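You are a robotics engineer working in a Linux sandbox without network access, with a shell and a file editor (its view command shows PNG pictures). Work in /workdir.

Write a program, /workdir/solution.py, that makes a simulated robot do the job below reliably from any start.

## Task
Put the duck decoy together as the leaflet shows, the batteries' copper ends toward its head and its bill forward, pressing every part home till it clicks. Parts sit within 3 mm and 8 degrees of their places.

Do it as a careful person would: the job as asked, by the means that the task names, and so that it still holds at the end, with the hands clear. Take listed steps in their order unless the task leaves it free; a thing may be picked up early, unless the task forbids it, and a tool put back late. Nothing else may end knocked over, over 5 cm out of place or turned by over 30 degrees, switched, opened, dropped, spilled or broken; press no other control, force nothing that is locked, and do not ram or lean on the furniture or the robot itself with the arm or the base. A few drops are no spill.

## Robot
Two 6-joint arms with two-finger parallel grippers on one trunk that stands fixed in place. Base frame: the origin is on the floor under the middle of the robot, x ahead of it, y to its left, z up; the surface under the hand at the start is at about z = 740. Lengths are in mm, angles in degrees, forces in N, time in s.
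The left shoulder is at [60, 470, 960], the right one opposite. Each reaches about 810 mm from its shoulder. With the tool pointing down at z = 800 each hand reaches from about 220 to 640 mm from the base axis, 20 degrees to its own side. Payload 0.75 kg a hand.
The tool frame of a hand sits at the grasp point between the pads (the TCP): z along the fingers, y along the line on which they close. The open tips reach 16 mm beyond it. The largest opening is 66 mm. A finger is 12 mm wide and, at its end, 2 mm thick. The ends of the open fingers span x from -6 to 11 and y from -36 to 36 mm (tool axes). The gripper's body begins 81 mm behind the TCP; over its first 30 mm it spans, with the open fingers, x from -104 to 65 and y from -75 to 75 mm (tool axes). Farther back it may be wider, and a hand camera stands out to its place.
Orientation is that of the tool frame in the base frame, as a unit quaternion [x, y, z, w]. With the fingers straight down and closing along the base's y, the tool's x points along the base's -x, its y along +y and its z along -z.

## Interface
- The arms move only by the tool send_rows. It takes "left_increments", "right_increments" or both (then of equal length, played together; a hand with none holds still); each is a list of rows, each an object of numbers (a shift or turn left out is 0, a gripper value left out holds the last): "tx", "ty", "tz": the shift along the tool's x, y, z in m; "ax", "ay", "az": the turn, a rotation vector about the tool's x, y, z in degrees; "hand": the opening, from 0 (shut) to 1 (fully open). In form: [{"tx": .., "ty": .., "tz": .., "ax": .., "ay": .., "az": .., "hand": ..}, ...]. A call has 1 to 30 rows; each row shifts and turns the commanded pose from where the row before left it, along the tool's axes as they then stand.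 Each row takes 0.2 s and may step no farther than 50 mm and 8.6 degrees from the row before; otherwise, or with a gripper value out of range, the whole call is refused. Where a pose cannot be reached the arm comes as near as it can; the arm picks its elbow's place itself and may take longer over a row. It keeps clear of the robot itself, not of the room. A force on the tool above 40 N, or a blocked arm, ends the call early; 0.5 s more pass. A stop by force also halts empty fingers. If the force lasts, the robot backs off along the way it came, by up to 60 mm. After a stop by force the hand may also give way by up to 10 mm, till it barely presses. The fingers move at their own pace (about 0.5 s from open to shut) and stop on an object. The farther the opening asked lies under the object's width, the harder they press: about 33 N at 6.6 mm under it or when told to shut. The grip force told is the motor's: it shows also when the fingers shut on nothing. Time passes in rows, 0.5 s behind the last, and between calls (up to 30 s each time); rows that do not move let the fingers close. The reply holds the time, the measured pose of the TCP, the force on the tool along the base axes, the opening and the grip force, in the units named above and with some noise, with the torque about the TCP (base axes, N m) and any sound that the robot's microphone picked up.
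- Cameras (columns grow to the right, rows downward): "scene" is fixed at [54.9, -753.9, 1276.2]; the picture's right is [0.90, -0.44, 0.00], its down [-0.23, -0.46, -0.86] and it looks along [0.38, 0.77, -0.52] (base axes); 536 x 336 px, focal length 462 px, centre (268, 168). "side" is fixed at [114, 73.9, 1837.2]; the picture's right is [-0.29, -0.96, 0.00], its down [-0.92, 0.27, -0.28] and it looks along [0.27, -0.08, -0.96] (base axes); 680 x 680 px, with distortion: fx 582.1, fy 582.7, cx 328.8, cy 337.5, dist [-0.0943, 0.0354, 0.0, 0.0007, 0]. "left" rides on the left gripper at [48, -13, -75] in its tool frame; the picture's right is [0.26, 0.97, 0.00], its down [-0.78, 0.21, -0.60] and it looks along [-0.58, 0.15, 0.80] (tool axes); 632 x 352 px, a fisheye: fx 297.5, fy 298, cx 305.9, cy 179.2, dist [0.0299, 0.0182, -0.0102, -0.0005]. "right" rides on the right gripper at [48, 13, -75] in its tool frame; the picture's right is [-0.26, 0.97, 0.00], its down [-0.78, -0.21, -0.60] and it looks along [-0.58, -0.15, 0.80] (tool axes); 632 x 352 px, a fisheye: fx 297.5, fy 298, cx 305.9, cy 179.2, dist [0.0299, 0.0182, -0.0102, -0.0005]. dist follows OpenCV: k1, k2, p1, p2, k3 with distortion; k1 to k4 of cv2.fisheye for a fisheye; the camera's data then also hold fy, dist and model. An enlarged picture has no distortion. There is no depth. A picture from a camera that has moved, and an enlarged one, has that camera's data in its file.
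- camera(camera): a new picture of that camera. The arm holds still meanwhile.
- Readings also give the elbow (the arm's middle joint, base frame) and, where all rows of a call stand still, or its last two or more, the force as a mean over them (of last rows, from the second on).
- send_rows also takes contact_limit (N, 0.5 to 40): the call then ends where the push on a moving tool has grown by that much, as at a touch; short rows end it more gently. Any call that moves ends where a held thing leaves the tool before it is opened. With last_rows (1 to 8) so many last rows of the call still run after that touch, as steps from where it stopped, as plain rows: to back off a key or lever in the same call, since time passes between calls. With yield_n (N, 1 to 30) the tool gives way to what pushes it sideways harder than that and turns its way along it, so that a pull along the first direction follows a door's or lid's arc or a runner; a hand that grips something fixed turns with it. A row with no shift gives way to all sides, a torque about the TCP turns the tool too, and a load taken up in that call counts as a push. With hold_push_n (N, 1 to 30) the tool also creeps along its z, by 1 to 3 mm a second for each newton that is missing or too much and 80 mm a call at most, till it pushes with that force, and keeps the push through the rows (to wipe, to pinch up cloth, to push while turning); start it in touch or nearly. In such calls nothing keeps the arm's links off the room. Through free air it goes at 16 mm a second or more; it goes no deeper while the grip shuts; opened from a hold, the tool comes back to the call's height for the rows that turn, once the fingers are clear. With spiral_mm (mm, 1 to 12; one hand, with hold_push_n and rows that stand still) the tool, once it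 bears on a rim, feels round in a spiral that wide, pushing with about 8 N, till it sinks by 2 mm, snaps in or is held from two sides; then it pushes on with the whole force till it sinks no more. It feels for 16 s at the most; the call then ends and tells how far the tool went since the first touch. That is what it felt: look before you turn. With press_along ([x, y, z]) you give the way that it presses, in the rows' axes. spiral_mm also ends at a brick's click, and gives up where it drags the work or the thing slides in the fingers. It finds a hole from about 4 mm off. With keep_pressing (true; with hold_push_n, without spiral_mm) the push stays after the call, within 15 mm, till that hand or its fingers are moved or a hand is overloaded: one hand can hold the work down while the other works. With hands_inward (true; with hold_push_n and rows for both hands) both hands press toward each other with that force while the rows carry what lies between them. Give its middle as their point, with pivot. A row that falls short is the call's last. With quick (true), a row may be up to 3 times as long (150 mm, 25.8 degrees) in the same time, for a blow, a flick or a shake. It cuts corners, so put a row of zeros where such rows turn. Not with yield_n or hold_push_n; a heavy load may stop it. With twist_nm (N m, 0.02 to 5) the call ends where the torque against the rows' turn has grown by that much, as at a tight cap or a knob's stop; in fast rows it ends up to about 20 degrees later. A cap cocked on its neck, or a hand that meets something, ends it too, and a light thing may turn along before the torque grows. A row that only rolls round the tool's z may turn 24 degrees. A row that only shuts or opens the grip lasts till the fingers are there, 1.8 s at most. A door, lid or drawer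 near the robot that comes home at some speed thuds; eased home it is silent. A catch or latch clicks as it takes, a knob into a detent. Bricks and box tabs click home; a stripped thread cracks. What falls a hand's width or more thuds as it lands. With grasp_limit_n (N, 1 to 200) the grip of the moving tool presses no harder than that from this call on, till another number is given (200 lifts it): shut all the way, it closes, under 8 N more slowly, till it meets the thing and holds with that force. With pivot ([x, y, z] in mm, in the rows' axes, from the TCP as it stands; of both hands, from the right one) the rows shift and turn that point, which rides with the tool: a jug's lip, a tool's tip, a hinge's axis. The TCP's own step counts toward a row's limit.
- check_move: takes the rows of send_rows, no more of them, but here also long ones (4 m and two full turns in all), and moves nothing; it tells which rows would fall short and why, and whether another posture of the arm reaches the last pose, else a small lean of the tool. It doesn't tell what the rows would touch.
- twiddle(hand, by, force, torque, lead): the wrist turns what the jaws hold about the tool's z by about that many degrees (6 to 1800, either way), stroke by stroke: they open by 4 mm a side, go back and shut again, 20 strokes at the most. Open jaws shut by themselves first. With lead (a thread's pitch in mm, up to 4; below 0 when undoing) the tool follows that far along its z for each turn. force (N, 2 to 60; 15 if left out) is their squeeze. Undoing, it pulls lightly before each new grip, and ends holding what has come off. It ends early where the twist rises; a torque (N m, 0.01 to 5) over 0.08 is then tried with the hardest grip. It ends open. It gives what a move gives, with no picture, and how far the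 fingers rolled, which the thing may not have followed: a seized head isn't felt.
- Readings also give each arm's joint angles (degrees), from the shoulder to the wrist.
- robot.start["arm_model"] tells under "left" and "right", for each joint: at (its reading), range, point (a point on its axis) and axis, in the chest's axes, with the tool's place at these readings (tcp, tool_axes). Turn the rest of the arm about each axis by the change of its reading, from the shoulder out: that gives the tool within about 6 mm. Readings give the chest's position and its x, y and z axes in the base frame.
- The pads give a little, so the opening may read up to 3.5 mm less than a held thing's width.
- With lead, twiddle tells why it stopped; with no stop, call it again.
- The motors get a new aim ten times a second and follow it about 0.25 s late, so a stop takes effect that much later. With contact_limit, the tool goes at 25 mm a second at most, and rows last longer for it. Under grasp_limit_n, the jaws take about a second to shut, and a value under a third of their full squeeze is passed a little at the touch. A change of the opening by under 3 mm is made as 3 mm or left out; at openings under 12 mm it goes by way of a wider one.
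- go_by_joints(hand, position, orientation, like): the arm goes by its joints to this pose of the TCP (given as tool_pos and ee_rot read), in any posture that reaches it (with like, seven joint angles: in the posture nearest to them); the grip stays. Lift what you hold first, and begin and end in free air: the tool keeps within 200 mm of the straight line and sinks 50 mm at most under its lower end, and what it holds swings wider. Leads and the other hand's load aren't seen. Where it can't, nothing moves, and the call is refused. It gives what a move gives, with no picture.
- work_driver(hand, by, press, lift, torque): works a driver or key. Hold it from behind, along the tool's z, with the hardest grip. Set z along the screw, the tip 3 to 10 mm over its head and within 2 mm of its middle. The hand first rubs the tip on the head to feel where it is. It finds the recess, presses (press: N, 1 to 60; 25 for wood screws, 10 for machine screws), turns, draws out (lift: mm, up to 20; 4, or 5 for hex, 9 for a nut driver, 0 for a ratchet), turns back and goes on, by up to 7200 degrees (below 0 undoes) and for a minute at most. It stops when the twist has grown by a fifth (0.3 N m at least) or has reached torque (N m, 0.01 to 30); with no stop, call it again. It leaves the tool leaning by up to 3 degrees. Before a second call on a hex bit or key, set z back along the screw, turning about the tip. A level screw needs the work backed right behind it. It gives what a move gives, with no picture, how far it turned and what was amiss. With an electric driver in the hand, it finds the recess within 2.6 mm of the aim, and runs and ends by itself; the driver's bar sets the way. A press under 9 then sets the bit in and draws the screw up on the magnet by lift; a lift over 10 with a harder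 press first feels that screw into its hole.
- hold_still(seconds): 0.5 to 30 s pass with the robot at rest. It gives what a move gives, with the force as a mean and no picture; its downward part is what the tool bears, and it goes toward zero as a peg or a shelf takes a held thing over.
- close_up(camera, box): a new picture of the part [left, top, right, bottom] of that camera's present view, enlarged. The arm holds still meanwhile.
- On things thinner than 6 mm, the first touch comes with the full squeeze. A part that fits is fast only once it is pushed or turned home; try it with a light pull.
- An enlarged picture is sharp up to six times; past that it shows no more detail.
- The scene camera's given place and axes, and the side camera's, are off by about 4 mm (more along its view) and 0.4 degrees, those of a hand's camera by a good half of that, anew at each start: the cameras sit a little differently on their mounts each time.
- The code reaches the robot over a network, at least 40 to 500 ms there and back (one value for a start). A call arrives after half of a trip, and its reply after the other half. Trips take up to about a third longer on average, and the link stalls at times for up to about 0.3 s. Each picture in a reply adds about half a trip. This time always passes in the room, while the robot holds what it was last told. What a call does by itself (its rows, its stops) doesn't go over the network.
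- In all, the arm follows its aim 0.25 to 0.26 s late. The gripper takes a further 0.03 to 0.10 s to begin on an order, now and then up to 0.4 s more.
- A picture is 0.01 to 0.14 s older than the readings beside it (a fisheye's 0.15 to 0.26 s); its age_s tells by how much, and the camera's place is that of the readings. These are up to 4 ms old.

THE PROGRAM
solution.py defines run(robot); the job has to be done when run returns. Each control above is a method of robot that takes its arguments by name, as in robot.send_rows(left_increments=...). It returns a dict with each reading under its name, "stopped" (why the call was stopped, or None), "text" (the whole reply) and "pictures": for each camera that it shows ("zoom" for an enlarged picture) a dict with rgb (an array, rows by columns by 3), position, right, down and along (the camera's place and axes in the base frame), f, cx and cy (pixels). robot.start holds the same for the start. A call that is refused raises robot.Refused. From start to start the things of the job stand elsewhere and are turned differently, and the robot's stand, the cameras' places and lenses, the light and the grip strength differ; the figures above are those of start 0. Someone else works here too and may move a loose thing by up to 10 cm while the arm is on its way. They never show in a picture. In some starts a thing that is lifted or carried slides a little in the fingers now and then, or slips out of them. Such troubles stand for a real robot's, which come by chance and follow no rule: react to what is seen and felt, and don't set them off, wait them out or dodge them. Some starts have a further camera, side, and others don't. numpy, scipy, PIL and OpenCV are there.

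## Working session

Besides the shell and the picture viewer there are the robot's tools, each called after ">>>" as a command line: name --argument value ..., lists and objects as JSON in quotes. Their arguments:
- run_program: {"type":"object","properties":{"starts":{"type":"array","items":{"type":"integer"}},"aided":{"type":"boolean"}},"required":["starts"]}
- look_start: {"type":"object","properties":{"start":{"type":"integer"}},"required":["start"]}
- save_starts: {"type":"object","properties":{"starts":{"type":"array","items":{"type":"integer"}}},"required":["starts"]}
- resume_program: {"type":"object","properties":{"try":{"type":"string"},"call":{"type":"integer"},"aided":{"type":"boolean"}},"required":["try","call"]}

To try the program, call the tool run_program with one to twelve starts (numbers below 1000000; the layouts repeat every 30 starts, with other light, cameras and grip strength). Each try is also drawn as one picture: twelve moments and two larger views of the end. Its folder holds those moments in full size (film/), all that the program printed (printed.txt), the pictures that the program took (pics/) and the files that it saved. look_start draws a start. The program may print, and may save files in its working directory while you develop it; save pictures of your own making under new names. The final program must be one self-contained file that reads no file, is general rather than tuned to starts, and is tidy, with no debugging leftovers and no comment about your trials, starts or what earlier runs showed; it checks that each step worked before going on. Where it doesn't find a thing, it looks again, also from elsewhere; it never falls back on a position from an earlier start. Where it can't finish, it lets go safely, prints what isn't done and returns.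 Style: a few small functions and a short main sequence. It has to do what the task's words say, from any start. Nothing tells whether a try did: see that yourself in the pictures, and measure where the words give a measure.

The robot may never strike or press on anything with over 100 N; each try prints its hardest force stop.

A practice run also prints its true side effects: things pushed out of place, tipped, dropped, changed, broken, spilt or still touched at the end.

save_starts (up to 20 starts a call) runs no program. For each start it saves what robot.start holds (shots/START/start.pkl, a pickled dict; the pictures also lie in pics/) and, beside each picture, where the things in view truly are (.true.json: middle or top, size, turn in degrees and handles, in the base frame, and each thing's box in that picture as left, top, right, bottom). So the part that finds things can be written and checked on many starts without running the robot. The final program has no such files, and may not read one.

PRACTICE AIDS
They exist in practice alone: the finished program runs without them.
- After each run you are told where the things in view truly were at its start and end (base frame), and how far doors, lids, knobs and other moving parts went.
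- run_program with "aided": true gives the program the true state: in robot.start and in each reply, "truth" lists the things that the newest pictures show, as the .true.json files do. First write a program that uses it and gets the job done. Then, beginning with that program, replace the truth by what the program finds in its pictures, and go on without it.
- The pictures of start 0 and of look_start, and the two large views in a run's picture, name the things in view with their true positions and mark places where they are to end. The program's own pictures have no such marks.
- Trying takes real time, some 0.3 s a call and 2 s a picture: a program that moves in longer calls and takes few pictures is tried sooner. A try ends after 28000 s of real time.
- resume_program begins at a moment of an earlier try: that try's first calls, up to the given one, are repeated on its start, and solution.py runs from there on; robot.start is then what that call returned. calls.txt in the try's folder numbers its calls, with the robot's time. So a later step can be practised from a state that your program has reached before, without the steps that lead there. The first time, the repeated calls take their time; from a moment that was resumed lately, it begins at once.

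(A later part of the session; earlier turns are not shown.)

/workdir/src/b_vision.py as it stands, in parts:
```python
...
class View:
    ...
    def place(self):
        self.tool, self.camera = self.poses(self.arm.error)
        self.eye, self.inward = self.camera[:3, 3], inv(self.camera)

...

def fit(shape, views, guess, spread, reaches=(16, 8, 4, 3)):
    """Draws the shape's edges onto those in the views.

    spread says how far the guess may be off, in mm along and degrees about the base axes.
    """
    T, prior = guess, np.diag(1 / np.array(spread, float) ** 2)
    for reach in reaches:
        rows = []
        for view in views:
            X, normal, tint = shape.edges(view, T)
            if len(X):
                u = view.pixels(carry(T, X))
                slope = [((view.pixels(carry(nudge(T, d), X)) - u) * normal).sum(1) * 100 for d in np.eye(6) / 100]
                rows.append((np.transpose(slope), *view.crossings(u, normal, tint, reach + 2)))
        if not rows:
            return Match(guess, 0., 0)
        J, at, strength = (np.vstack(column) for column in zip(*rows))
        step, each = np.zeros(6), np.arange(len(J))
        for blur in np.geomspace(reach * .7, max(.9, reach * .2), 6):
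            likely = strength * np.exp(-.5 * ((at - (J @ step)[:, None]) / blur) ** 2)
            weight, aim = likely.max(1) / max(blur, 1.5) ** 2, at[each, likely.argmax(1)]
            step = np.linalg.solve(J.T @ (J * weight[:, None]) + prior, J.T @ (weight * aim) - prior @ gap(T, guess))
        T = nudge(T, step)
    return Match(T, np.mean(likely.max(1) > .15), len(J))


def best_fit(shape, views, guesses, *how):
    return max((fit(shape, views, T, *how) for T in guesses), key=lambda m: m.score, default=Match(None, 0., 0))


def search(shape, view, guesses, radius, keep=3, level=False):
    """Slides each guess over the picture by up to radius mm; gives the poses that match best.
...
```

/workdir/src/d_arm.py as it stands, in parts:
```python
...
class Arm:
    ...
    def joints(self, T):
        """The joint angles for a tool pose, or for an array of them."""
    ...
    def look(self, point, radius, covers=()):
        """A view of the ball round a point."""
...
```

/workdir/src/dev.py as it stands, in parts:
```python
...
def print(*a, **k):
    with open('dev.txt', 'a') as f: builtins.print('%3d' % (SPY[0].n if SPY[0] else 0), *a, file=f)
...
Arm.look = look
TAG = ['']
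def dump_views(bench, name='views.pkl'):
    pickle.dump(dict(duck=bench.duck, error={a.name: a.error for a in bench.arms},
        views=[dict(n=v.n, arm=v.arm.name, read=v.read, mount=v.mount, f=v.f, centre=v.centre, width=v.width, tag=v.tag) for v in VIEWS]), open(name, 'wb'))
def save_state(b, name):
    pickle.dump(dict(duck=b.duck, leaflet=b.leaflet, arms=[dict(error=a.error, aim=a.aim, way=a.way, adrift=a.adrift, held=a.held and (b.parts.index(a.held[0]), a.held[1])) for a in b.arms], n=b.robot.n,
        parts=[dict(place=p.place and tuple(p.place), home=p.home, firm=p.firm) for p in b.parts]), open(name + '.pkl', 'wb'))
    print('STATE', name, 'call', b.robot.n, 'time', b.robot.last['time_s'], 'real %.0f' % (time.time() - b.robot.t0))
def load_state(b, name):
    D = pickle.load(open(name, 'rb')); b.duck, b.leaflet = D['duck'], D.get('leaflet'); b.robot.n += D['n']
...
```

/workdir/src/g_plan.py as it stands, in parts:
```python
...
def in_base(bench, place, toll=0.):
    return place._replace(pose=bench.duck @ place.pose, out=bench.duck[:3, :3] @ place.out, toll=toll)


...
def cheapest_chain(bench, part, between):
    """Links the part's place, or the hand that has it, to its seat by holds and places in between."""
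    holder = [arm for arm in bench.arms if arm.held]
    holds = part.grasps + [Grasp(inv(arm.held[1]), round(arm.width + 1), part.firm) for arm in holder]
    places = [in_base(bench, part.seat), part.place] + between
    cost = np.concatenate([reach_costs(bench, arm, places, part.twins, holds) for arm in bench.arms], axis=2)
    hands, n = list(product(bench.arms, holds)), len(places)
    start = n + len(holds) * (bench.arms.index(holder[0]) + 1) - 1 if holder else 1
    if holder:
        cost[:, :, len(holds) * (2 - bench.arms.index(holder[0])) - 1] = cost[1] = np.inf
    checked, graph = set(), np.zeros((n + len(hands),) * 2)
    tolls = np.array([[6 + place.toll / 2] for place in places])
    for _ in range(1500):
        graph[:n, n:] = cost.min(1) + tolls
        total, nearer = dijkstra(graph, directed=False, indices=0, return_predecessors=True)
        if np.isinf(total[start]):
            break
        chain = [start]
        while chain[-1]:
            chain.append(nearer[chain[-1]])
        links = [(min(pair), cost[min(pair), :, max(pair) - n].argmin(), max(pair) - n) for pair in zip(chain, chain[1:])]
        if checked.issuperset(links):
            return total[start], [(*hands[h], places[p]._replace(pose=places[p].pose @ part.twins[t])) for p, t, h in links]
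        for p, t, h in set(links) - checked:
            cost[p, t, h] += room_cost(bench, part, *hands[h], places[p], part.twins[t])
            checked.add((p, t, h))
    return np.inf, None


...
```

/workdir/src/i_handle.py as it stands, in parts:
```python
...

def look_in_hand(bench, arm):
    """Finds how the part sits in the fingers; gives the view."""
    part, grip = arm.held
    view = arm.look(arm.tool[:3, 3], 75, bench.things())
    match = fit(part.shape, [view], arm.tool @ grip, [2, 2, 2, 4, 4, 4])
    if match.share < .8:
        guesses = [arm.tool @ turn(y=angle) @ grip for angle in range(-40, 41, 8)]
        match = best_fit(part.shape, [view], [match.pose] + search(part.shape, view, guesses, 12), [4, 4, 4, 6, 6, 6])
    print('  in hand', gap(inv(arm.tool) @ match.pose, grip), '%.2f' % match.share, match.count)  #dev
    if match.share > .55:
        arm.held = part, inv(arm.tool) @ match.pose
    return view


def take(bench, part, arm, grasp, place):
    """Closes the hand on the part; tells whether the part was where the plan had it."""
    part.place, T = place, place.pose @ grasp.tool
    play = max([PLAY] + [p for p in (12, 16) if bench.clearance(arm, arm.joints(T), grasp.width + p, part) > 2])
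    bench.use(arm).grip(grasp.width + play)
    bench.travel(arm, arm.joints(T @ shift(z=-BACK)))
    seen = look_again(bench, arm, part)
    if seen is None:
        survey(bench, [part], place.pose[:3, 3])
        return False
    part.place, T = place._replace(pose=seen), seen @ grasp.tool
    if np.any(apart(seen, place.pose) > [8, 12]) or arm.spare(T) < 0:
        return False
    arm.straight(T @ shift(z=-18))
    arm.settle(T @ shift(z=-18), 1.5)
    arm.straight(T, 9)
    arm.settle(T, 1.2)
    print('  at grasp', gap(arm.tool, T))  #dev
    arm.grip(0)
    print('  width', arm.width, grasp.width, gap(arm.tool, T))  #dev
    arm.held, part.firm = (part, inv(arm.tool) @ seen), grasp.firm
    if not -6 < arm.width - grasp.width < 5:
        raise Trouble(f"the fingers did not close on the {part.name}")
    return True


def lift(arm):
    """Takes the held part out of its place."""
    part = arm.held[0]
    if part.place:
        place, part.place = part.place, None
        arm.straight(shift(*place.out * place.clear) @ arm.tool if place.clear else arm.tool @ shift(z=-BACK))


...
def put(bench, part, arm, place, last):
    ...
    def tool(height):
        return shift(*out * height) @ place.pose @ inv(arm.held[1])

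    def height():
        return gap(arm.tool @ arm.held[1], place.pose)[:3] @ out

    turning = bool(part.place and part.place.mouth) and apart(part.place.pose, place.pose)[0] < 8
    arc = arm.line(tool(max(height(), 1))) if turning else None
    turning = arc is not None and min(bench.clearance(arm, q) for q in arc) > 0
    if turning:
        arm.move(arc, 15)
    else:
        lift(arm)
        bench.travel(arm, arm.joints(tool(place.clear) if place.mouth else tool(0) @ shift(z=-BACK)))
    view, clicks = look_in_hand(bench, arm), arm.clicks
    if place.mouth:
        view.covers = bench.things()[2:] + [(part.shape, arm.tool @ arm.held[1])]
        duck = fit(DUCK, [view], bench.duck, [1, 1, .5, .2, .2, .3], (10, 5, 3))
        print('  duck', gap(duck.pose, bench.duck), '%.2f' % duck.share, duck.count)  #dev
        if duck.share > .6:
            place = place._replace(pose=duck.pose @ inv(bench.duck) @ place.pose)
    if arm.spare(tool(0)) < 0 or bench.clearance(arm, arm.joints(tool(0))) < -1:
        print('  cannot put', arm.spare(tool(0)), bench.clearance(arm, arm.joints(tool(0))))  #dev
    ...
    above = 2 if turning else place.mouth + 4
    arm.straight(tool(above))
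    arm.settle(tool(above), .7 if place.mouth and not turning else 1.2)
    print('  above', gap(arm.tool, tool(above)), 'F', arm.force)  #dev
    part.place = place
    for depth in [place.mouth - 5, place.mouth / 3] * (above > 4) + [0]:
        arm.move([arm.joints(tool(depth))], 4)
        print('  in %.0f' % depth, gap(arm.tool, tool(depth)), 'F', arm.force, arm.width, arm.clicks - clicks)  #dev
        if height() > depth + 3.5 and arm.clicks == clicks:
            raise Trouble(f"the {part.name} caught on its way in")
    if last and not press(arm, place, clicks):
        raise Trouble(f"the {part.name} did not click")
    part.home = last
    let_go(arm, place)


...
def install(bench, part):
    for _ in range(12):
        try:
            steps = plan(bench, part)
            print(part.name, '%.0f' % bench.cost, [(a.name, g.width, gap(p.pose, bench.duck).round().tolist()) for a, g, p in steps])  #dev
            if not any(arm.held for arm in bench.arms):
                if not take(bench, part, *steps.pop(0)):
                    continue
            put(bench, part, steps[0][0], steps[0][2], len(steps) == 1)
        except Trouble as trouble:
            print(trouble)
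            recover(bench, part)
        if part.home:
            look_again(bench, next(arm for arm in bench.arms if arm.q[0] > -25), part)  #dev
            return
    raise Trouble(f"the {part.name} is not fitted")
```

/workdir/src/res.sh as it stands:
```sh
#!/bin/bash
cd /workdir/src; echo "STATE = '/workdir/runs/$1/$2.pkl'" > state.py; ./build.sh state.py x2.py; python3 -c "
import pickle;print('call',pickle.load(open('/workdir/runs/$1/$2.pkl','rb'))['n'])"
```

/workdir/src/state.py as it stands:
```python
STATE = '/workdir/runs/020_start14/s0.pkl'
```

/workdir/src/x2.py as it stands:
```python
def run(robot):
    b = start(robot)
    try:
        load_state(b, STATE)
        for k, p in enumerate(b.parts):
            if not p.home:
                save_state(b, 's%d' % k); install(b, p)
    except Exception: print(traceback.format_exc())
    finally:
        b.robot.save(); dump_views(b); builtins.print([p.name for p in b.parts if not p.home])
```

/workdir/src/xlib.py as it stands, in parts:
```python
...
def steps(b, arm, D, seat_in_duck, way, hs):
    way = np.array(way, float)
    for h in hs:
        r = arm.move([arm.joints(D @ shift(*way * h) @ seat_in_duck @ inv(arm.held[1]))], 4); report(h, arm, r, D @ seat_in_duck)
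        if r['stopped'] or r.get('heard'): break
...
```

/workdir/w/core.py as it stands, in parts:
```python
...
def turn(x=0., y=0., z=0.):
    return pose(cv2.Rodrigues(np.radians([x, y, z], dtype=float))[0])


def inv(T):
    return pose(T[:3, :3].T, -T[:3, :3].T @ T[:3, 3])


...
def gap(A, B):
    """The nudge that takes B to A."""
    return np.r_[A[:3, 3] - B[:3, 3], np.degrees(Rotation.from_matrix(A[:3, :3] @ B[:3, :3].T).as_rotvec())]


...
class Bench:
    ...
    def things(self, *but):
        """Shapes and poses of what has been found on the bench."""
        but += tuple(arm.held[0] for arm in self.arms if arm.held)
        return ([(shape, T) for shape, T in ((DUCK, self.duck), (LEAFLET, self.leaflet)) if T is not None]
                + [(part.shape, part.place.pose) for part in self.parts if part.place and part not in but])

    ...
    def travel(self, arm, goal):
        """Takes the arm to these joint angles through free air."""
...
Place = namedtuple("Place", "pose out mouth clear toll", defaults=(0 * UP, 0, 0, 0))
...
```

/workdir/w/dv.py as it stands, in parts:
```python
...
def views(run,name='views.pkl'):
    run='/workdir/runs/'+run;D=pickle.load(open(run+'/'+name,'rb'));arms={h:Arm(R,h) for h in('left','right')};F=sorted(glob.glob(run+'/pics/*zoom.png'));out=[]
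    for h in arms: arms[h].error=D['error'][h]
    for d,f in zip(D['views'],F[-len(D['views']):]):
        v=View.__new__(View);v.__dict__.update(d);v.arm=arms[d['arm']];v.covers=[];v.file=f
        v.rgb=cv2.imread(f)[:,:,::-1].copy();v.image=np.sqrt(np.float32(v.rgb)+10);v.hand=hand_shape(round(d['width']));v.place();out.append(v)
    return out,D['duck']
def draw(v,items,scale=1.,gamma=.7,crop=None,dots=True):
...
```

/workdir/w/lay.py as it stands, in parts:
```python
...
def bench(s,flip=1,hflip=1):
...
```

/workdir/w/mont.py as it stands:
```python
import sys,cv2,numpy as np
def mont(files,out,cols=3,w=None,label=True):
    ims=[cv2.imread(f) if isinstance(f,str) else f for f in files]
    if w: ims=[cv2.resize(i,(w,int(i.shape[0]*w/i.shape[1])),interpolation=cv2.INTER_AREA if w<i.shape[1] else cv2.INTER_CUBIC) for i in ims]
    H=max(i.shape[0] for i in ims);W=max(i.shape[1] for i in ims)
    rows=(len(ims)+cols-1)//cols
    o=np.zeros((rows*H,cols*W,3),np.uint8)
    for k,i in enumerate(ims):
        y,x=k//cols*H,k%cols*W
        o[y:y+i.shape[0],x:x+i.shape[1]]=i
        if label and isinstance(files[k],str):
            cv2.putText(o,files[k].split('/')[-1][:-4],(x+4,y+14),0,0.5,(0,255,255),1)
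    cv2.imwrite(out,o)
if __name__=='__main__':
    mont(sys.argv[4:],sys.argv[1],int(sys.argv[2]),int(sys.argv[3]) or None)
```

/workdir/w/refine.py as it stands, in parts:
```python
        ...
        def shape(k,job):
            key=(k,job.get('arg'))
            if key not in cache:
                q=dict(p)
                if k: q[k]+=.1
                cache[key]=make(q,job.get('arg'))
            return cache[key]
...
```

>>> resume_program --try "020_start14" --call 55

```text
start 14: the program ran to its end; ended at 287 s after 49 calls; force stops 0; side effects: decoy cell2 is still touched; picture: runs/021_start14/film.png
truly, at the start (base frame, mm): decoy battery middle [529.0, -147.0, 756.0], turned -167.0 degrees; decoy battery middle [464.0, -83.0, 753.0], turned -101.0 degrees; remote receiver middle [567.0, 422.0, 747.0], turned 78.0 degrees; battery hatch middle [496.0, 254.0, 752.0], turned -137.0 degrees; duck head middle [451.0, -200.0, 759.0], turned -58.0 degrees; decoy wing middle [316.0, 340.0, 759.0], turned 0.0 degrees; decoy wing middle [316.0, -150.0, 759.0], turned 180.0 degrees; duck decoy leaflet middle [707.0, 153.0, 873.0], turned -88.0 degrees
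truly, at the end (base frame, mm): decoy battery middle [529.0, -147.0, 756.0], turned -167.0 degrees; decoy battery middle [464.0, 95.0, 896.0], turned 2.0 degrees; remote receiver middle [567.0, 422.0, 747.0], turned 78.0 degrees; battery hatch middle [496.0, 254.0, 752.0], turned -137.0 degrees; duck head middle [451.0, -200.0, 759.0], turned -58.0 degrees; decoy wing middle [316.0, 340.0, 759.0], turned 0.0 degrees; decoy wing middle [316.0, -150.0, 759.0], turned 180.0 degrees; duck decoy leaflet middle [707.0, 153.0, 873.0], turned -88.0 degrees; brown fuse middle [323.0, -515.0, 762.0], turned 0.0 degrees; yellow fuse middle [363.0, -515.0, 762.0], turned 0.0 degrees; green fuse middle [403.0, -515.0, 762.0], turned 0.0 degrees; orange fuse middle [443.0, -515.0, 762.0], turned 0.0 degrees; red fuse middle [483.0, -515.0, 762.0], turned 0.0 degrees; white fuse middle [523.0, -515.0, 762.0], turned 0.0 degrees; fuse block lid middle [550.0, -720.0, 767.0], turned -90.0 degrees
['battery', 'battery', 'receiver', 'hatch', 'head', 'wing', 'wing']
```

```bash
cd /workdir/runs/021_start14; head -60 dev.txt | cut -c1-200
```

```text
 57 STATE s0 call 57 time 182.4 real 2
 57 battery 31 [('right', 50, [42.0, -177.0, -114.0, 9.0, -14.0, -100.0]), ('right', 50, [-147.0, -102.0, -113.0, 16.0, 4.0, 28.0]), ('left', 26, [-147.0, -102.0, -113.0, 0.0, 0.0, 28.0]), ('left', 26
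 61   look battery [-1.  -0.   0.7  1.9  1.   0.2] 1.00 250
 68   at grasp [ 1.   0.1  0.   0.2 -0.2 -0.2]
 69   width 49.0 50 [ 0.6  0.2 -0.3  0.2 -0.2  0.2]
 73   in hand [-0.5 -0.7  0.7 -0.6 -1.2 -0.2] 0.97 110
 76   above [ 0.1  0.  -0.9  0.2 -0.  -0.1] F [-0.7  0.   0.7]
 77   in 0 [-0.3 -0.3  0.8 -0.3  0.3 -0.1] F [-2.  -3.3  1.1] 49.0 0
 79 battery 17 [('left', 26, [-147.0, -103.0, -112.0, -0.0, 0.0, 28.0]), ('left', 26, [40.0, 0.0, -17.0, 0.0, 0.0, 0.0])]
 83   look battery [-1.3  1.  -1.4 -2.5 -2.7  0. ] 1.00 223
 90   at grasp [ 0.7 -0.3 -0.2 -0.1  0.1  0.3]
 91   width 25.0 26 [ 0.4 -0.4 -0.4 -0.1  0.2  0.1]
 94   in hand [ 1.4 -0.3 -3.1 -1.3 -2.7  2.5] 0.70 115
 94   duck [ 0.2  0.2 -0.2  0.1 -0.   0.1] 0.90 346
100   above [-0.1  0.   0.4  0.   0.1 -0. ] F [ 2.2 -2.2 -0.1]
101   in 19 [ 1.1  0.   1.8 -0.3 -0.2  0.2] F [ 0.2 -0.4  1.6] 25.0 0
102   in 8 [ 0.5  0.6  1.5 -0.3 -0.2  0.2] F [ 0.2 -0.3  0.3] 25.0 0
103   in 0 [ 1.3  1.4  5.5 -0.2 -0.3 -0.2] F [-2.7  2.5  7.3] 25.0 0
103 the battery caught on its way in
104 Traceback (most recent call last):
  File "solution.py", line 1183, in run
    save_state(b, 's%d' % k); install(b, p)
                              ~~~~~~~^^^^^^
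  File "solution.py", line 1108, in install
    steps = plan(bench, part)
  File "solution.py", line 850, in plan
    cost, steps = cheapest_chain(bench, part, between)
                  ~~~~~~~~~~~~~~^^^^^^^^^^^^^^^^^^^^^^
  File "solution.py", line 823, in cheapest_chain
    cost = np.concatenate([reach_costs(bench, arm, places, part.twins, holds) for arm in bench.arms], axis=2)
                           ~~~~~~~~~~~^^^^^^^^^^^^^^^^^^^^^^^^^^^^^^^^^^^^^^^
  File "solution.py", line 797, in reach_costs
    T = np.array([p.pose for p in places])[:, None, None] @ np.array(twins)[:, None] @ np.array([g.tool for g in holds])
                  ^^^^^^
AttributeError: 'NoneType' object has no attribute 'pose'

104 calls 104 real 65 s robot 286.9
```

```bash
cd /workdir/src; python3 - <<'E'
s=open('dev.py').read()
s=s.replace("TAG = ['']","""TAG = ['']
_fit = fit
def fit(shape, views, *a, **k):
    m = _fit(shape, views, *a, **k)
    for v in views:
        if m.count and hasattr(v, 'n'):
            best = v.__dict__.setdefault('fits', {}); name = next(n for n in ('DUCK','HEAD','HATCH','WING','BATTERY','RECEIVER','LEAFLET') if globals()[n] is shape)
            if name not in best or m.score > best[name][1]: best[name] = (v.inward @ m.pose, m.score)
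    return m""")
s=s.replace("width=v.width, tag=v.tag)","width=v.width, tag=v.tag, fits=getattr(v, 'fits', {}))")
open('dev.py','w').write(s)
E
cat > ../w/sv.py <<'E'
from dv import *
import sys,core
from mont import mont
ims=[]
cols,w=int(sys.argv[1]),int(sys.argv[2])
for a in sys.argv[3:]:
    if '_' in a: V,duck=views(a);run=a;continue
    raw=a.endswith('r');n=int(a.rstrip('r'));v=min(V,key=lambda v:abs(v.n-n))
    im=draw(v,[] if raw else [(getattr(core,k),v.camera@T) for k,(T,sc) in getattr(v,'fits',{}).items() if sc>0],scale=w/v.rgb.shape[1])
    cv2.putText(im,'%s %d'%(run,v.n),(4,14),0,.5,(0,255,255),1);ims.append(im)
mont(ims,'/workdir/w/a.png',cols)
E
cd ../w; python3 sv.py 3 600 021_start14 83 94 73
```

```text
(no output)
```

View /workdir/w/a.png

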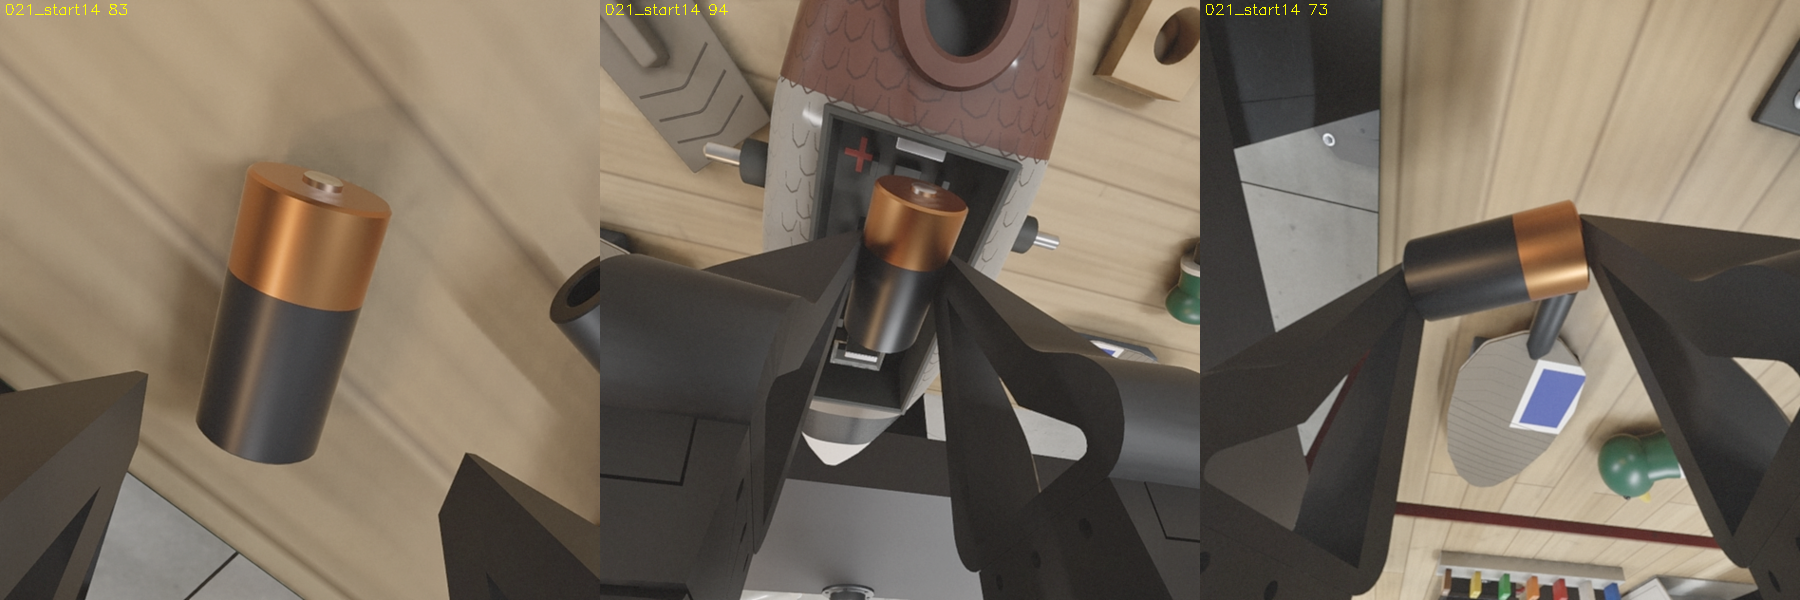

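```bash
cd /workdir/src; python3 - <<'E'
s=open('b_vision.py').read()
s=s.replace('''def fit(shape, views, guess, spread, reaches=(16, 8, 4, 3)):''','''def fit(shape, views, guess, spread, reaches=(16, 8, 4, 3), axes=np.eye(3)):''')
s=s.replace("in mm along and degrees about the base axes.","in mm along and degrees about the axes.")
s=s.replace("    T, prior = guess, np.diag(1 / np.array(spread, float) ** 2)\n","    T, scaled = guess, np.kron(np.eye(2), axes) / spread\n    prior = scaled @ scaled.T\n")
open('b_vision.py','w').write(s)
s=open('g_plan.py').read()
s=s.replace("places = [in_base(bench, part.seat), part.place] + between","places = [in_base(bench, part.seat), part.place or Place(np.eye(4))] + between")
open('g_plan.py','w').write(s)
s=open('i_handle.py').read()
a=s.index("def look_in_hand");b=s.index("def take(")
s=s[:a]+'''def look_in_hand(bench, arm, sure):
    """Finds how the part sits in the fingers, where it may have slid; gives the view."""
    part, grip = arm.held
    view, T, axes = arm.look(arm.tool[:3, 3], 75, bench.things()), arm.tool @ grip, arm.tool[:3, :3]
    match = fit(part.shape, [view], T, [.3] * 6 if sure else [2, 1, 2, 3, 4, 3], (4, 3) if sure else (12, 8, 4, 3), axes)
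    guesses = [arm.tool @ turn(y=angle) @ grip for angle in range(-40, 41, 8)]
    slid = best_fit(part.shape, [view], [T] + search(part.shape, view, guesses, 12), [4, 1, 4, 2, 6, 2], (12, 8, 4, 3), axes)
    print('  in hand', gap(inv(arm.tool) @ match.pose, grip), '%.2f' % match.share, match.count, 'slid', slid.count and gap(inv(arm.tool) @ slid.pose, grip), '%.2f' % slid.share, slid.count)  #dev
    match = slid if slid.share > match.share + .1 else match
    if match.share > .55:
        arm.held = part, inv(arm.tool) @ match.pose
    return view


'''+s[b:]
s=s.replace('''        lift(arm)
        bench.travel(arm, arm.joints(tool(place.clear)''','''        lift(arm)
        look_in_hand(bench, arm, False)
        bench.travel(arm, arm.joints(tool(place.clear)''')
s=s.replace("view, clicks = look_in_hand(bench, arm), arm.clicks","view, clicks = look_in_hand(bench, arm, not turning), arm.clicks")
s=s.replace("if height() > depth + 3.5 and arm.clicks == clicks:","if height() > max(depth + 3.5, 6) and arm.clicks == clicks:")
s=s.replace("for a, g, p in steps])  #dev","for a, g, p in steps[1 - len(steps) % 2::2]], 'from', steps[0][0].name, np.round(steps[0][2].pose @ steps[0][1].tool, 1)[:3, 2])  #dev")
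open('i_handle.py','w').write(s)
E
./res.sh 020_start14 s0
```

```text
call 55
```

>>> resume_program --try "020_start14" --call 55

```text
start 14: the program ran to its end; ended at 758 s after 311 calls; force stops 0; side effects: decoy receiver is still touched; picture: runs/022_start14/film.png
truly, at the start (base frame, mm): decoy battery middle [529.0, -147.0, 756.0], turned -167.0 degrees; decoy battery middle [464.0, -83.0, 753.0], turned -101.0 degrees; remote receiver middle [567.0, 422.0, 747.0], turned 78.0 degrees; battery hatch middle [496.0, 254.0, 752.0], turned -137.0 degrees; duck head middle [451.0, -200.0, 759.0], turned -58.0 degrees; decoy wing middle [316.0, 340.0, 759.0], turned 0.0 degrees; decoy wing middle [316.0, -150.0, 759.0], turned 180.0 degrees; duck decoy leaflet middle [707.0, 153.0, 873.0], turned -88.0 degrees
truly, at the end (base frame, mm): decoy battery middle [411.0, 95.0, 849.0], turned 0.0 degrees; decoy battery middle [463.0, 95.0, 849.0], turned 0.0 degrees; remote receiver middle [368.0, 90.0, 903.0], turned 180.0 degrees; battery hatch middle [496.0, 254.0, 752.0], turned -137.0 degrees; duck head middle [473.0, -124.0, 759.0], turned -58.0 degrees; decoy wing middle [316.0, 340.0, 759.0], turned 0.0 degrees; decoy wing middle [316.0, -150.0, 759.0], turned 180.0 degrees; brown fuse middle [323.0, -515.0, 762.0], turned 0.0 degrees; duck decoy leaflet middle [707.0, 153.0, 873.0], turned -88.0 degrees; yellow fuse middle [363.0, -515.0, 762.0], turned 0.0 degrees; green fuse middle [403.0, -515.0, 762.0], turned 0.0 degrees; orange fuse middle [443.0, -515.0, 762.0], turned 0.0 degrees; red fuse middle [483.0, -515.0, 762.0], turned 0.0 degrees; white fuse middle [523.0, -515.0, 762.0], turned 0.0 degrees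; fuse block lid middle [550.0, -720.0, 767.0], turned -90.0 degrees
['receiver', 'hatch', 'head', 'wing', 'wing']
```

```bash
cd /workdir/runs/022_start14; cat dev.txt | cut -c1-170 | sed 's/  */ /g; s/\[ /[/g' | head -150
```

```text
 57 STATE s0 call 57 time 182.4 real 2
 57 battery 31 [('right', 50, [-147.0, -102.0, -113.0, 16.0, 4.0, 28.0]), ('left', 26, [40.0, 0.0, -17.0, 0.0, 0.0, 0.0])] from right [-0. -0. -1.]
 61 look battery [-0.8 -0.3 0.7 1.5 -1.9 0.2] 1.00 250
 66 at grasp [0.3 0.6 -0.7 -0.1 -0.1 0.2]
 67 width 49.0 50 [0.8 0.6 -0.2 0.1 -0.1 0.1]
 69 in hand [-0. -1. -0.9 -0.1 -0.3 0. ] 0.95 113 slid [0. -1. -0.9 -0.2 -1.3 0. ] 0.95 113
 72 in hand [-0.1 0. 0. 0.1 -0. -0.1] 0.21 113 slid [-0.1 -0.2 5.7 -0.2 -27.9 0.3] 1.00 110
 79 above [0.5 0.8 -0.5 0.1 -0.2 -0.1] F [-0.1 -0.1 -3. ]
 80 in 0 [0.6 2. 1.3 0.5 -0.2 -0. ] F [-0.9 -2. 0.3] 49.0 0
 82 battery 17 [('left', 26, [40.0, 0.0, -17.0, 0.0, 0.0, 0.0])] from left [0. 0. -1.]
 87 look battery [-2.8 4.5 -1.6 -1.2 -1.1 0.4] 0.99 221
100 at grasp [0.2 1. -0.9 0.3 -0.1 -0.1]
101 width 25.2 26 [0.2 -0.3 -0.2 -0. -0.2 0.1]
103 in hand [-1. 1.1 -0.2 0.9 -0.2 -0.2] 0.96 100 slid [-1. 1.1 -0.1 0.4 -0.2 -0.2] 0.96 99
105 in hand [0.8 -0.2 0.3 0. 0. 0.1] 0.75 100 slid [0.6 -0.3 1.2 0.2 1.3 0.3] 0.82 99
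105 duck [-0.1 0.2 -0. 0.1 -0. 0.1] 0.90 357
113 above [0.6 -0.1 1.1 0. -0.1 0.1] F [0.4 0.4 -1.8]
114 in 19 [0.8 -1. 2. -0.1 -0.1 0.1] F [0.2 -0.2 0.9] 25.2 0
115 in 8 [0.8 -0.7 1.9 -0.2 -0.3 0. ] F [0.7 0.6 0.5] 25.2 0
116 in 0 [0.4 -0.3 2.1 -0.2 -0.3 -0. ] F [1.3 -0.3 0.5] 25.2 0
117 press 5 moved [-0.3 0.2 -2.1] F [0. -0.8 9.9] 25.2 0
118 ** snap None
118 press 10 moved [-0.3 0.2 -2.1] F [-0.9 1.1 11.8] 25.2 1
122 look battery [-0.2 -0.1 0.1 0.5 0.3 -0.3] 0.70 223
122 STATE s1 call 122 time 309.4 real 77
122 battery 32 [('right', 26, [-150.0, -140.0, -113.0, 0.0, 0.0, 93.0]), ('left', 26, [-12.0, -0.0, -17.0, 0.0, 0.0, 0.0])] from right [0. 0. -1.]
126 look battery [-1.1 -0.5 3.7 -2.2 -3.5 -0.7] 0.93 238
136 at grasp [-0.8 -0.2 -1.2 -0. -0.1 0. ]
137 width 25.0 26 [-1.9 -0.8 -1.1 -0.2 0.1 0. ]
139 in hand [0.5 -0.6 -0.9 -0.8 0.1 0.1] 0.99 104 slid [0.5 -0.6 -0.9 -0.4 0.1 0.1] 0.99 104
141 in hand [0.3 -0.2 0.4 -0. 0.1 -0.1] 0.90 107 slid [0.3 -0.3 0.5 -0.3 0.2 -0.1] 0.90 109
149 above [-0.7 0.5 -0.2 0.2 0.2 0.1] F [0.3 -1.3 -2.6]
150 in 0 [0.5 1.8 2.3 0.4 -0.2 0.1] F [-0.4 -1.8 0.5] 25.0 0
152 battery 18 [('left', 26, [-12.0, -0.0, -17.0, 0.0, 0.0, 0.0])] from left [0. 0. -1.]
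156 look battery [0.1 0.4 -2.8 0.6 -3.8 0.1] 0.96 223
162 at grasp [0. 0.1 0.8 0.3 0.1 0.1]
163 width 25.0 26 [0. -0.3 1.3 0.3 0.1 0.1]
165 in hand [-0.7 -0. -0.6 1.4 -0.1 0.1] 0.99 100 slid [-0.7 -0. -0.6 0.6 -0.1 0.1] 0.99 100
167 in hand [0.2 0.4 0.2 0. 0.1 0.3] 0.53 99 slid [1.5 0.3 -0.2 -0.1 -0.7 1.1] 0.80 103
167 duck [0.2 0.1 -0.2 0.1 0. 0. ] 0.91 231
174 above [-0.2 0.1 0.3 0.1 0.1 0.2] F [1.3 -0.9 -0.7]
175 in 19 [2.5 -0.9 6.9 -0.5 -0.4 0.1] F [-2.3 -0.2 7.4] 25.0 0
175 the battery caught on its way in
176 battery 12 [('left', 26, [-12.0, -0.0, -17.0, 0.0, 0.0, 0.0])] from left [0. -0. -1.]
177 in hand [-0.4 0.6 -0.1 0.4 0.9 -1.5] 0.89 102 slid [-0.4 0.6 -0.1 0.2 0.9 -1.5] 0.89 102
179 in hand [0.3 -0.5 0.4 0. -0.1 -0. ] 0.76 101 slid [0.1 -0.7 0.8 -0.1 -0.2 1. ] 0.86 101
179 duck [0. 0.1 -0.2 0.1 0. 0. ] 0.92 225
186 above [-0.4 0.1 0. 0. 0. -0. ] F [-0.6 1.2 -2.3]
187 in 19 [1.5 -0.4 3.4 -0.2 -0.4 -0.1] F [0.8 -0.9 1.4] 25.0 0
188 in 8 [0.9 -0.2 2.4 -0.1 0.1 0.2] F [0.1 -0.3 0.2] 25.0 0
189 in 0 [1.3 0.3 2.7 -0.1 0.1 0.2] F [0.4 -1. 0.6] 25.0 0
190 ** snap None
190 press 5 moved [-0.3 0.2 -2.6] F [0.1 -0.1 14.3] 25.0 1
194 look battery [-0.4 -0.4 0.3 0.2 -0.6 0.1] 0.79 178
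194 STATE s2 call 194 time 447.6 real 166
194 receiver 31 [('left', 26, [-53.0, 132.0, -114.0, -0.0, -0.0, -114.0]), ('left', 26, [-57.0, -0.0, -22.0, 0.0, 0.0, 0.0])] from left [0.1 0.5 -0.9]
197 look receiver [-0.2 0.4 0.2 7.3 -0.5 0.6] 0.92 194
202 at grasp [0.8 0.1 0.4 -0.1 -0.1 0. ]
203 width 24.7 26 [0.6 0.3 0.2 -0.1 0.1 -0.1]
205 in hand [-0.3 0.7 -0.8 0.6 -2.6 0.6] 0.74 74 slid [-1.5 1.6 2.3 1.1 -8.6 0.4] 0.85 72
207 in hand [0.1 -0.2 -0. 0. 0. -0. ] 0.62 72 slid [1. -0.7 -2.1 -0.7 3.1 -0.4] 0.79 72
213 above [0.1 -0.4 -1. 0.1 -0.1 -0.1] F [-2. 0.3 -2.5]
214 in 0 [5.1 -1.2 1.7 0. -0.7 -0.3] F [-2.3 0.9 2.1] 24.7 0
216 receiver 16 [('left', 26, [-57.0, -0.0, -22.0, 0.0, 0.0, 0.0])] from left [0. 0. -1.]
220 look receiver [0.5 -0.9 -1.1 -0.2 0.3 -1. ] 0.95 195
231 at grasp [-0.3 -0.1 -0.9 -0. 0. -0. ]
232 width 24.7 26 [1. -1. -0.6 -0.4 -0.3 -0. ]
234 in hand [0. -0. 0. -0. 0. 0.] 0.00 0 slid 0 0.00 0
236 in hand [-0.3 0. -0.3 0. 0.3 -0. ] 0.71 73 slid [-0.5 -3. 0.2 1. 1.5 0.3] 1.00 84
236 duck [-0.6 -0.7 0.5 0. -0.2 0. ] 0.98 172
244 above [1. 1. -1.7 0.2 -0.2 0.1] F [3.5 -2.8 -0.4]
245 in 6 [0.8 -0.8 2.6 -0.2 -0.2 -0.2] F [-1.2 3.5 2.8] 24.7 0
246 in 4 [0.9 -0.8 4.9 -0.1 -0.2 -0.2] F [-3.6 4.3 6.4] 24.7 0
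246 the receiver caught on its way in
247 receiver 9 [('left', 26, [-57.0, -0.0, -22.0, 0.0, 0.0, 180.0])] from left [-0. -0. -1.]
248 in hand [0.4 -0.1 -0.3 0.2 0.1 0. ] 0.99 84 slid [0.4 -0.1 -0.3 0.2 0.1 0. ] 0.99 85
250 in hand [0.7 0. 0.5 0. -0.3 -0. ] 0.63 86 slid [0.3 2.1 1. -0.7 -1. -0.8] 1.00 74
250 duck [-0.2 0. -0.3 0.1 -0. 0.1] 0.95 284
255 above [-0.4 -0.2 0.4 -0. 0.2 0. ] F [0.6 -1. -0.3]
256 in 6 [2.4 -1. 3.8 -0.5 -0.4 -0.1] F [-2.3 -0.8 5.6] 24.7 0
256 the receiver caught on its way in
257 receiver 10 [('left', 26, [-57.0, -0.0, -22.0, 0.0, 0.0, 180.0])] from left [-0. -0. -1.]
258 in hand [0. -0.1 -0.7 0.2 0.1 -0. ] 1.00 74 slid [0.1 -0.1 -0.8 0.1 0.1 -0. ] 1.00 74
260 in hand [-0.1 -0.2 -0. -0. -0. 0. ] 1.00 74 slid [-0.3 -0.2 0.2 -0. -0.1 0.1] 1.00 74
260 duck [-0.3 0. -0.1 0. -0. 0.1] 0.98 283
268 above [-0.6 -0.1 -0.4 0. 0. 0.1] F [0.9 -1.6 -0.3]
269 in 6 [1.1 -1.6 4.1 -0.3 -0.2 -0.1] F [-1.5 3. 5.1] 24.7 0
269 the receiver caught on its way in
270 receiver 10 [('left', 26, [-57.0, -0.0, -22.0, 0.0, 0.0, 180.0])] from left [-0. -0. -1.]
271 in hand [0.6 -0.1 -0.4 0.4 0.9 0.7] 1.00 75 slid [0.7 -0.1 -0.4 0.4 0.9 0.6] 1.00 75
273 in hand [0.2 0. 0.2 0. -0.2 -0. ] 0.99 76 slid [-0. 0.1 0.5 -0.3 -0.6 -0.5] 1.00 76
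273 duck [0.1 -0. -0.1 0. 0. 0.1] 0.98 247
279 above [0. -0.2 -0.7 -0. 0. 0. ] F [0.5 -0.6 -0.6]
280 in 6 [2.5 -1. 3.7 -0.5 -0.3 0.1] F [-2.9 3. 4.9] 24.7 0
280 the receiver caught on its way in
281 receiver 10 [('left', 26, [-57.0, -0.0, -22.0, 0.0, 0.0, 0.0])] from left [0. 0. -1.]
282 in hand [-0.6 -0.1 -0. -0.1 -0.3 -0.3] 1.00 75 slid [-0.6 -0.1 -0. 0. -0.4 -0.2] 1.00 75
284 in hand [-0.2 0. -0.1 -0. 0. 0. ] 0.75 73 slid [-0.4 -1.5 0.2 0.1 0.2 0.2] 1.00 84
284 duck [-0.7 -0.6 0.3 0. -0.2 0. ] 0.98 181
291 above [-0.3 -0.1 -0.5 0.2 -0. -0.3] F [0. -0.7 -1.8]
292 in 6 [1.6 -0.9 3.6 -0.4 -0.4 -0.2] F [-1.8 0. 5.7] 24.7 0
292 the receiver caught on its way in
293 receiver 9 [('left', 26, [-57.0, -0.0, -22.0, 0.0, 0.0, 180.0])] from left [-0. -0. -1.]
294 in hand [-0.3 0. -0.5 0.2 -0.1 0.1] 1.00 84 slid [-0.3 0. -0.6 0.2 -0.1 0. ] 1.00 84
296 in hand [1. 1. 0.5 0.1 -0.3 -0. ] 0.92 74 slid [0.8 1.6 1.1 -0.7 -0.5 -0.5] 1.00 76
296 duck [-0. 0.1 -0.3 0.1 -0. 0.1] 0.95 283
304 above [-0. 1.1 -0.7 0.1 0.1 0.5] F [0.4 -1.1 -1.6]
305 in 6 [2.3 -1. 4.2 -0.3 -0.5 -0.4] F [-1.3 2. 11.2] 24.7 0
305 the receiver caught on its way in
306 receiver 10 [('left', 26, [-57.0, -0.0, -22.0, 0.0, 0.0, 0.0])] from left [0. 0. -1.]
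307 in hand [-0.3 0.6 1.4 -0.7 0.2 -0.7] 1.00 73 slid [-0.4 0.6 1.6 -0.6 0.3 -0.6] 1.00 73
309 in hand [-0.2 0. -0.2 -0. 0.2 0.1] 0.73 73 slid [-0.6 -1.5 0.6 0.5 1. 0.8] 1.00 84
309 duck [-0.6 -0.4 0.2 0. -0.2 0. ] 0.97 194
317 above [-0. 0. -0.9 0.2 0. -0.4] F [1.6 -1.4 -1.3]
318 in 6 [2.9 -1.1 4.6 -0.5 -0.5 -0.2] F [-3.1 2.1 11.7] 24.7 0
318 the receiver caught on its way in
319 receiver 9 [('left', 26, [-57.0, -0.0, -22.0, 0.0, 0.0, 180.0])] from left [-0. -0. -1.]
320 in hand [-0.4 -0.1 -0.3 -0.1 -0.2 0.1] 0.99 83 slid [-0.4 -0.1 -0.3 -0.1 -0.2 0.1] 0.99 83
322 in hand [1. -0. 0.6 0. -0.2 -0. ] 0.62 84 slid [1.1 1.9 0.5 -0.6 -0.5 -0.6] 1.00 74
322 duck [-0. 0. -0.2 0.1 -0. 0.1] 0.95 279
330 above [-1.1 0.8 -0.7 0.1 0.5 0.3] F [0.2 -0.4 -2. ]
331 in 6 [1.7 -0.6 3.3 -0.2 -0.2 0.3] F [-3.1 2.9 12.8] 24.7 0
332 in 4 [1.7 -0.7 5.5 -0.2 -0.2 0.3] F [-4.6 3.1 12.8] 24.7 0
332 the receiver caught on its way in
333 receiver 8 [('left', 26, [-57.0, -0.0, -22.0, 0.0, 0.0, 0.0])] from left [0. 0. -1.]
334 in hand [-0.1 0.2 -0.3 -0.2 -0.2 -0.6] 0.97 73 slid [-0.1 0.2 -0.4 -0.1 -0.2 -0.5] 0.97 73
336 in hand [-0.4 0. -0.3 -0. 0.2 0. ] 0.68 73 slid [-0.6 -1.6 0.1 0.7 1. 0.7] 1.00 73
336 duck [-0.7 -0.2 0.4 0. -0.3 0. ] 0.96 201
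339 above [-0.2 0.3 -0.5 0.2 0.1 -0. ] F [-2.5 2.4 -1.4]
340 in 6 [1.5 -1.4 3. 0.1 -0.1 -0. ] F [-2.1 1.5 10.8] 24.7 0
341 in 4 [1.6 -1.4 5.2 -0. -0.2 -0. ] F [-3.3 4.3 18.7] 24.7 0
341 the receiver caught on its way in
342 receiver 8 [('left', 26, [-57.0, -0.0, -22.0, 0.0, 0.0, 180.0])] from left [-0. -0. -1.]
343 in hand [-0.1 -0.5 -0.2 0.2 -0.1 0.2] 0.99 84 slid [-0.1 -0.5 -0.2 0.2 -0.1 0.2] 0.99 84
345 in hand [0.7 -0. 0.4 0. -0.2 -0. ] 0.62 84 slid [1. 1.7 -0.1 -0. -0.9 -0.3] 1.00 73
345 duck [0.1 0.1 -0.2 0. -0. 0.1] 0.96 280
351 above [-0.1 -0.3 -0.1 -0.2 -0.1 -0.3] F [3.6 -4. -0.4]
352 in 6 [1.4 -1. 3.8 -0.4 -0.5 -0.1] F [-2.3 4.9 11.1] 24.7 0
352 the receiver caught on its way in
353 receiver 9 [('left', 26, [-57.0, -0.0, -22.0, 0.0, 0.0, 180.0])] from left [-0. -0. -1.]
354 in hand [0.4 -0.1 -0.2 -0.2 0.8 0.1] 1.00 75 slid [0.4 -0.1 -0.2 -0.2 0.8 0.1] 1.00 75
356 in hand [-0.1 0.1 0.1 0. -0.1 -0. ] 0.99 74 slid [-0.5 0.2 0.6 -0. -0.8 -0.2] 1.00 75
356 duck [0.1 -0. -0.2 0. -0. 0.1] 0.95 284
364 above [-0.2 -0.6 -0.4 -0.1 -0.1 -0.2] F [1.8 -0.8 -0.8]
365 in 6 [1.7 -2.6 4.9 -0.7 -0.4 -0.1] F [-1.5 0.9 10.3] 24.7 0
365 the receiver caught on its way in
366 Traceback (most recent call last):
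 File "solution.py", line 1193, in run
 save_state(b, 's%d' % k); install(b, p)
 ~~~~~~~^^^^^^
```

```bash
cd /workdir/w; python3 sv.py 3 632 022_start14 236 250 260 284 296 220
```

```text
(no output)
```

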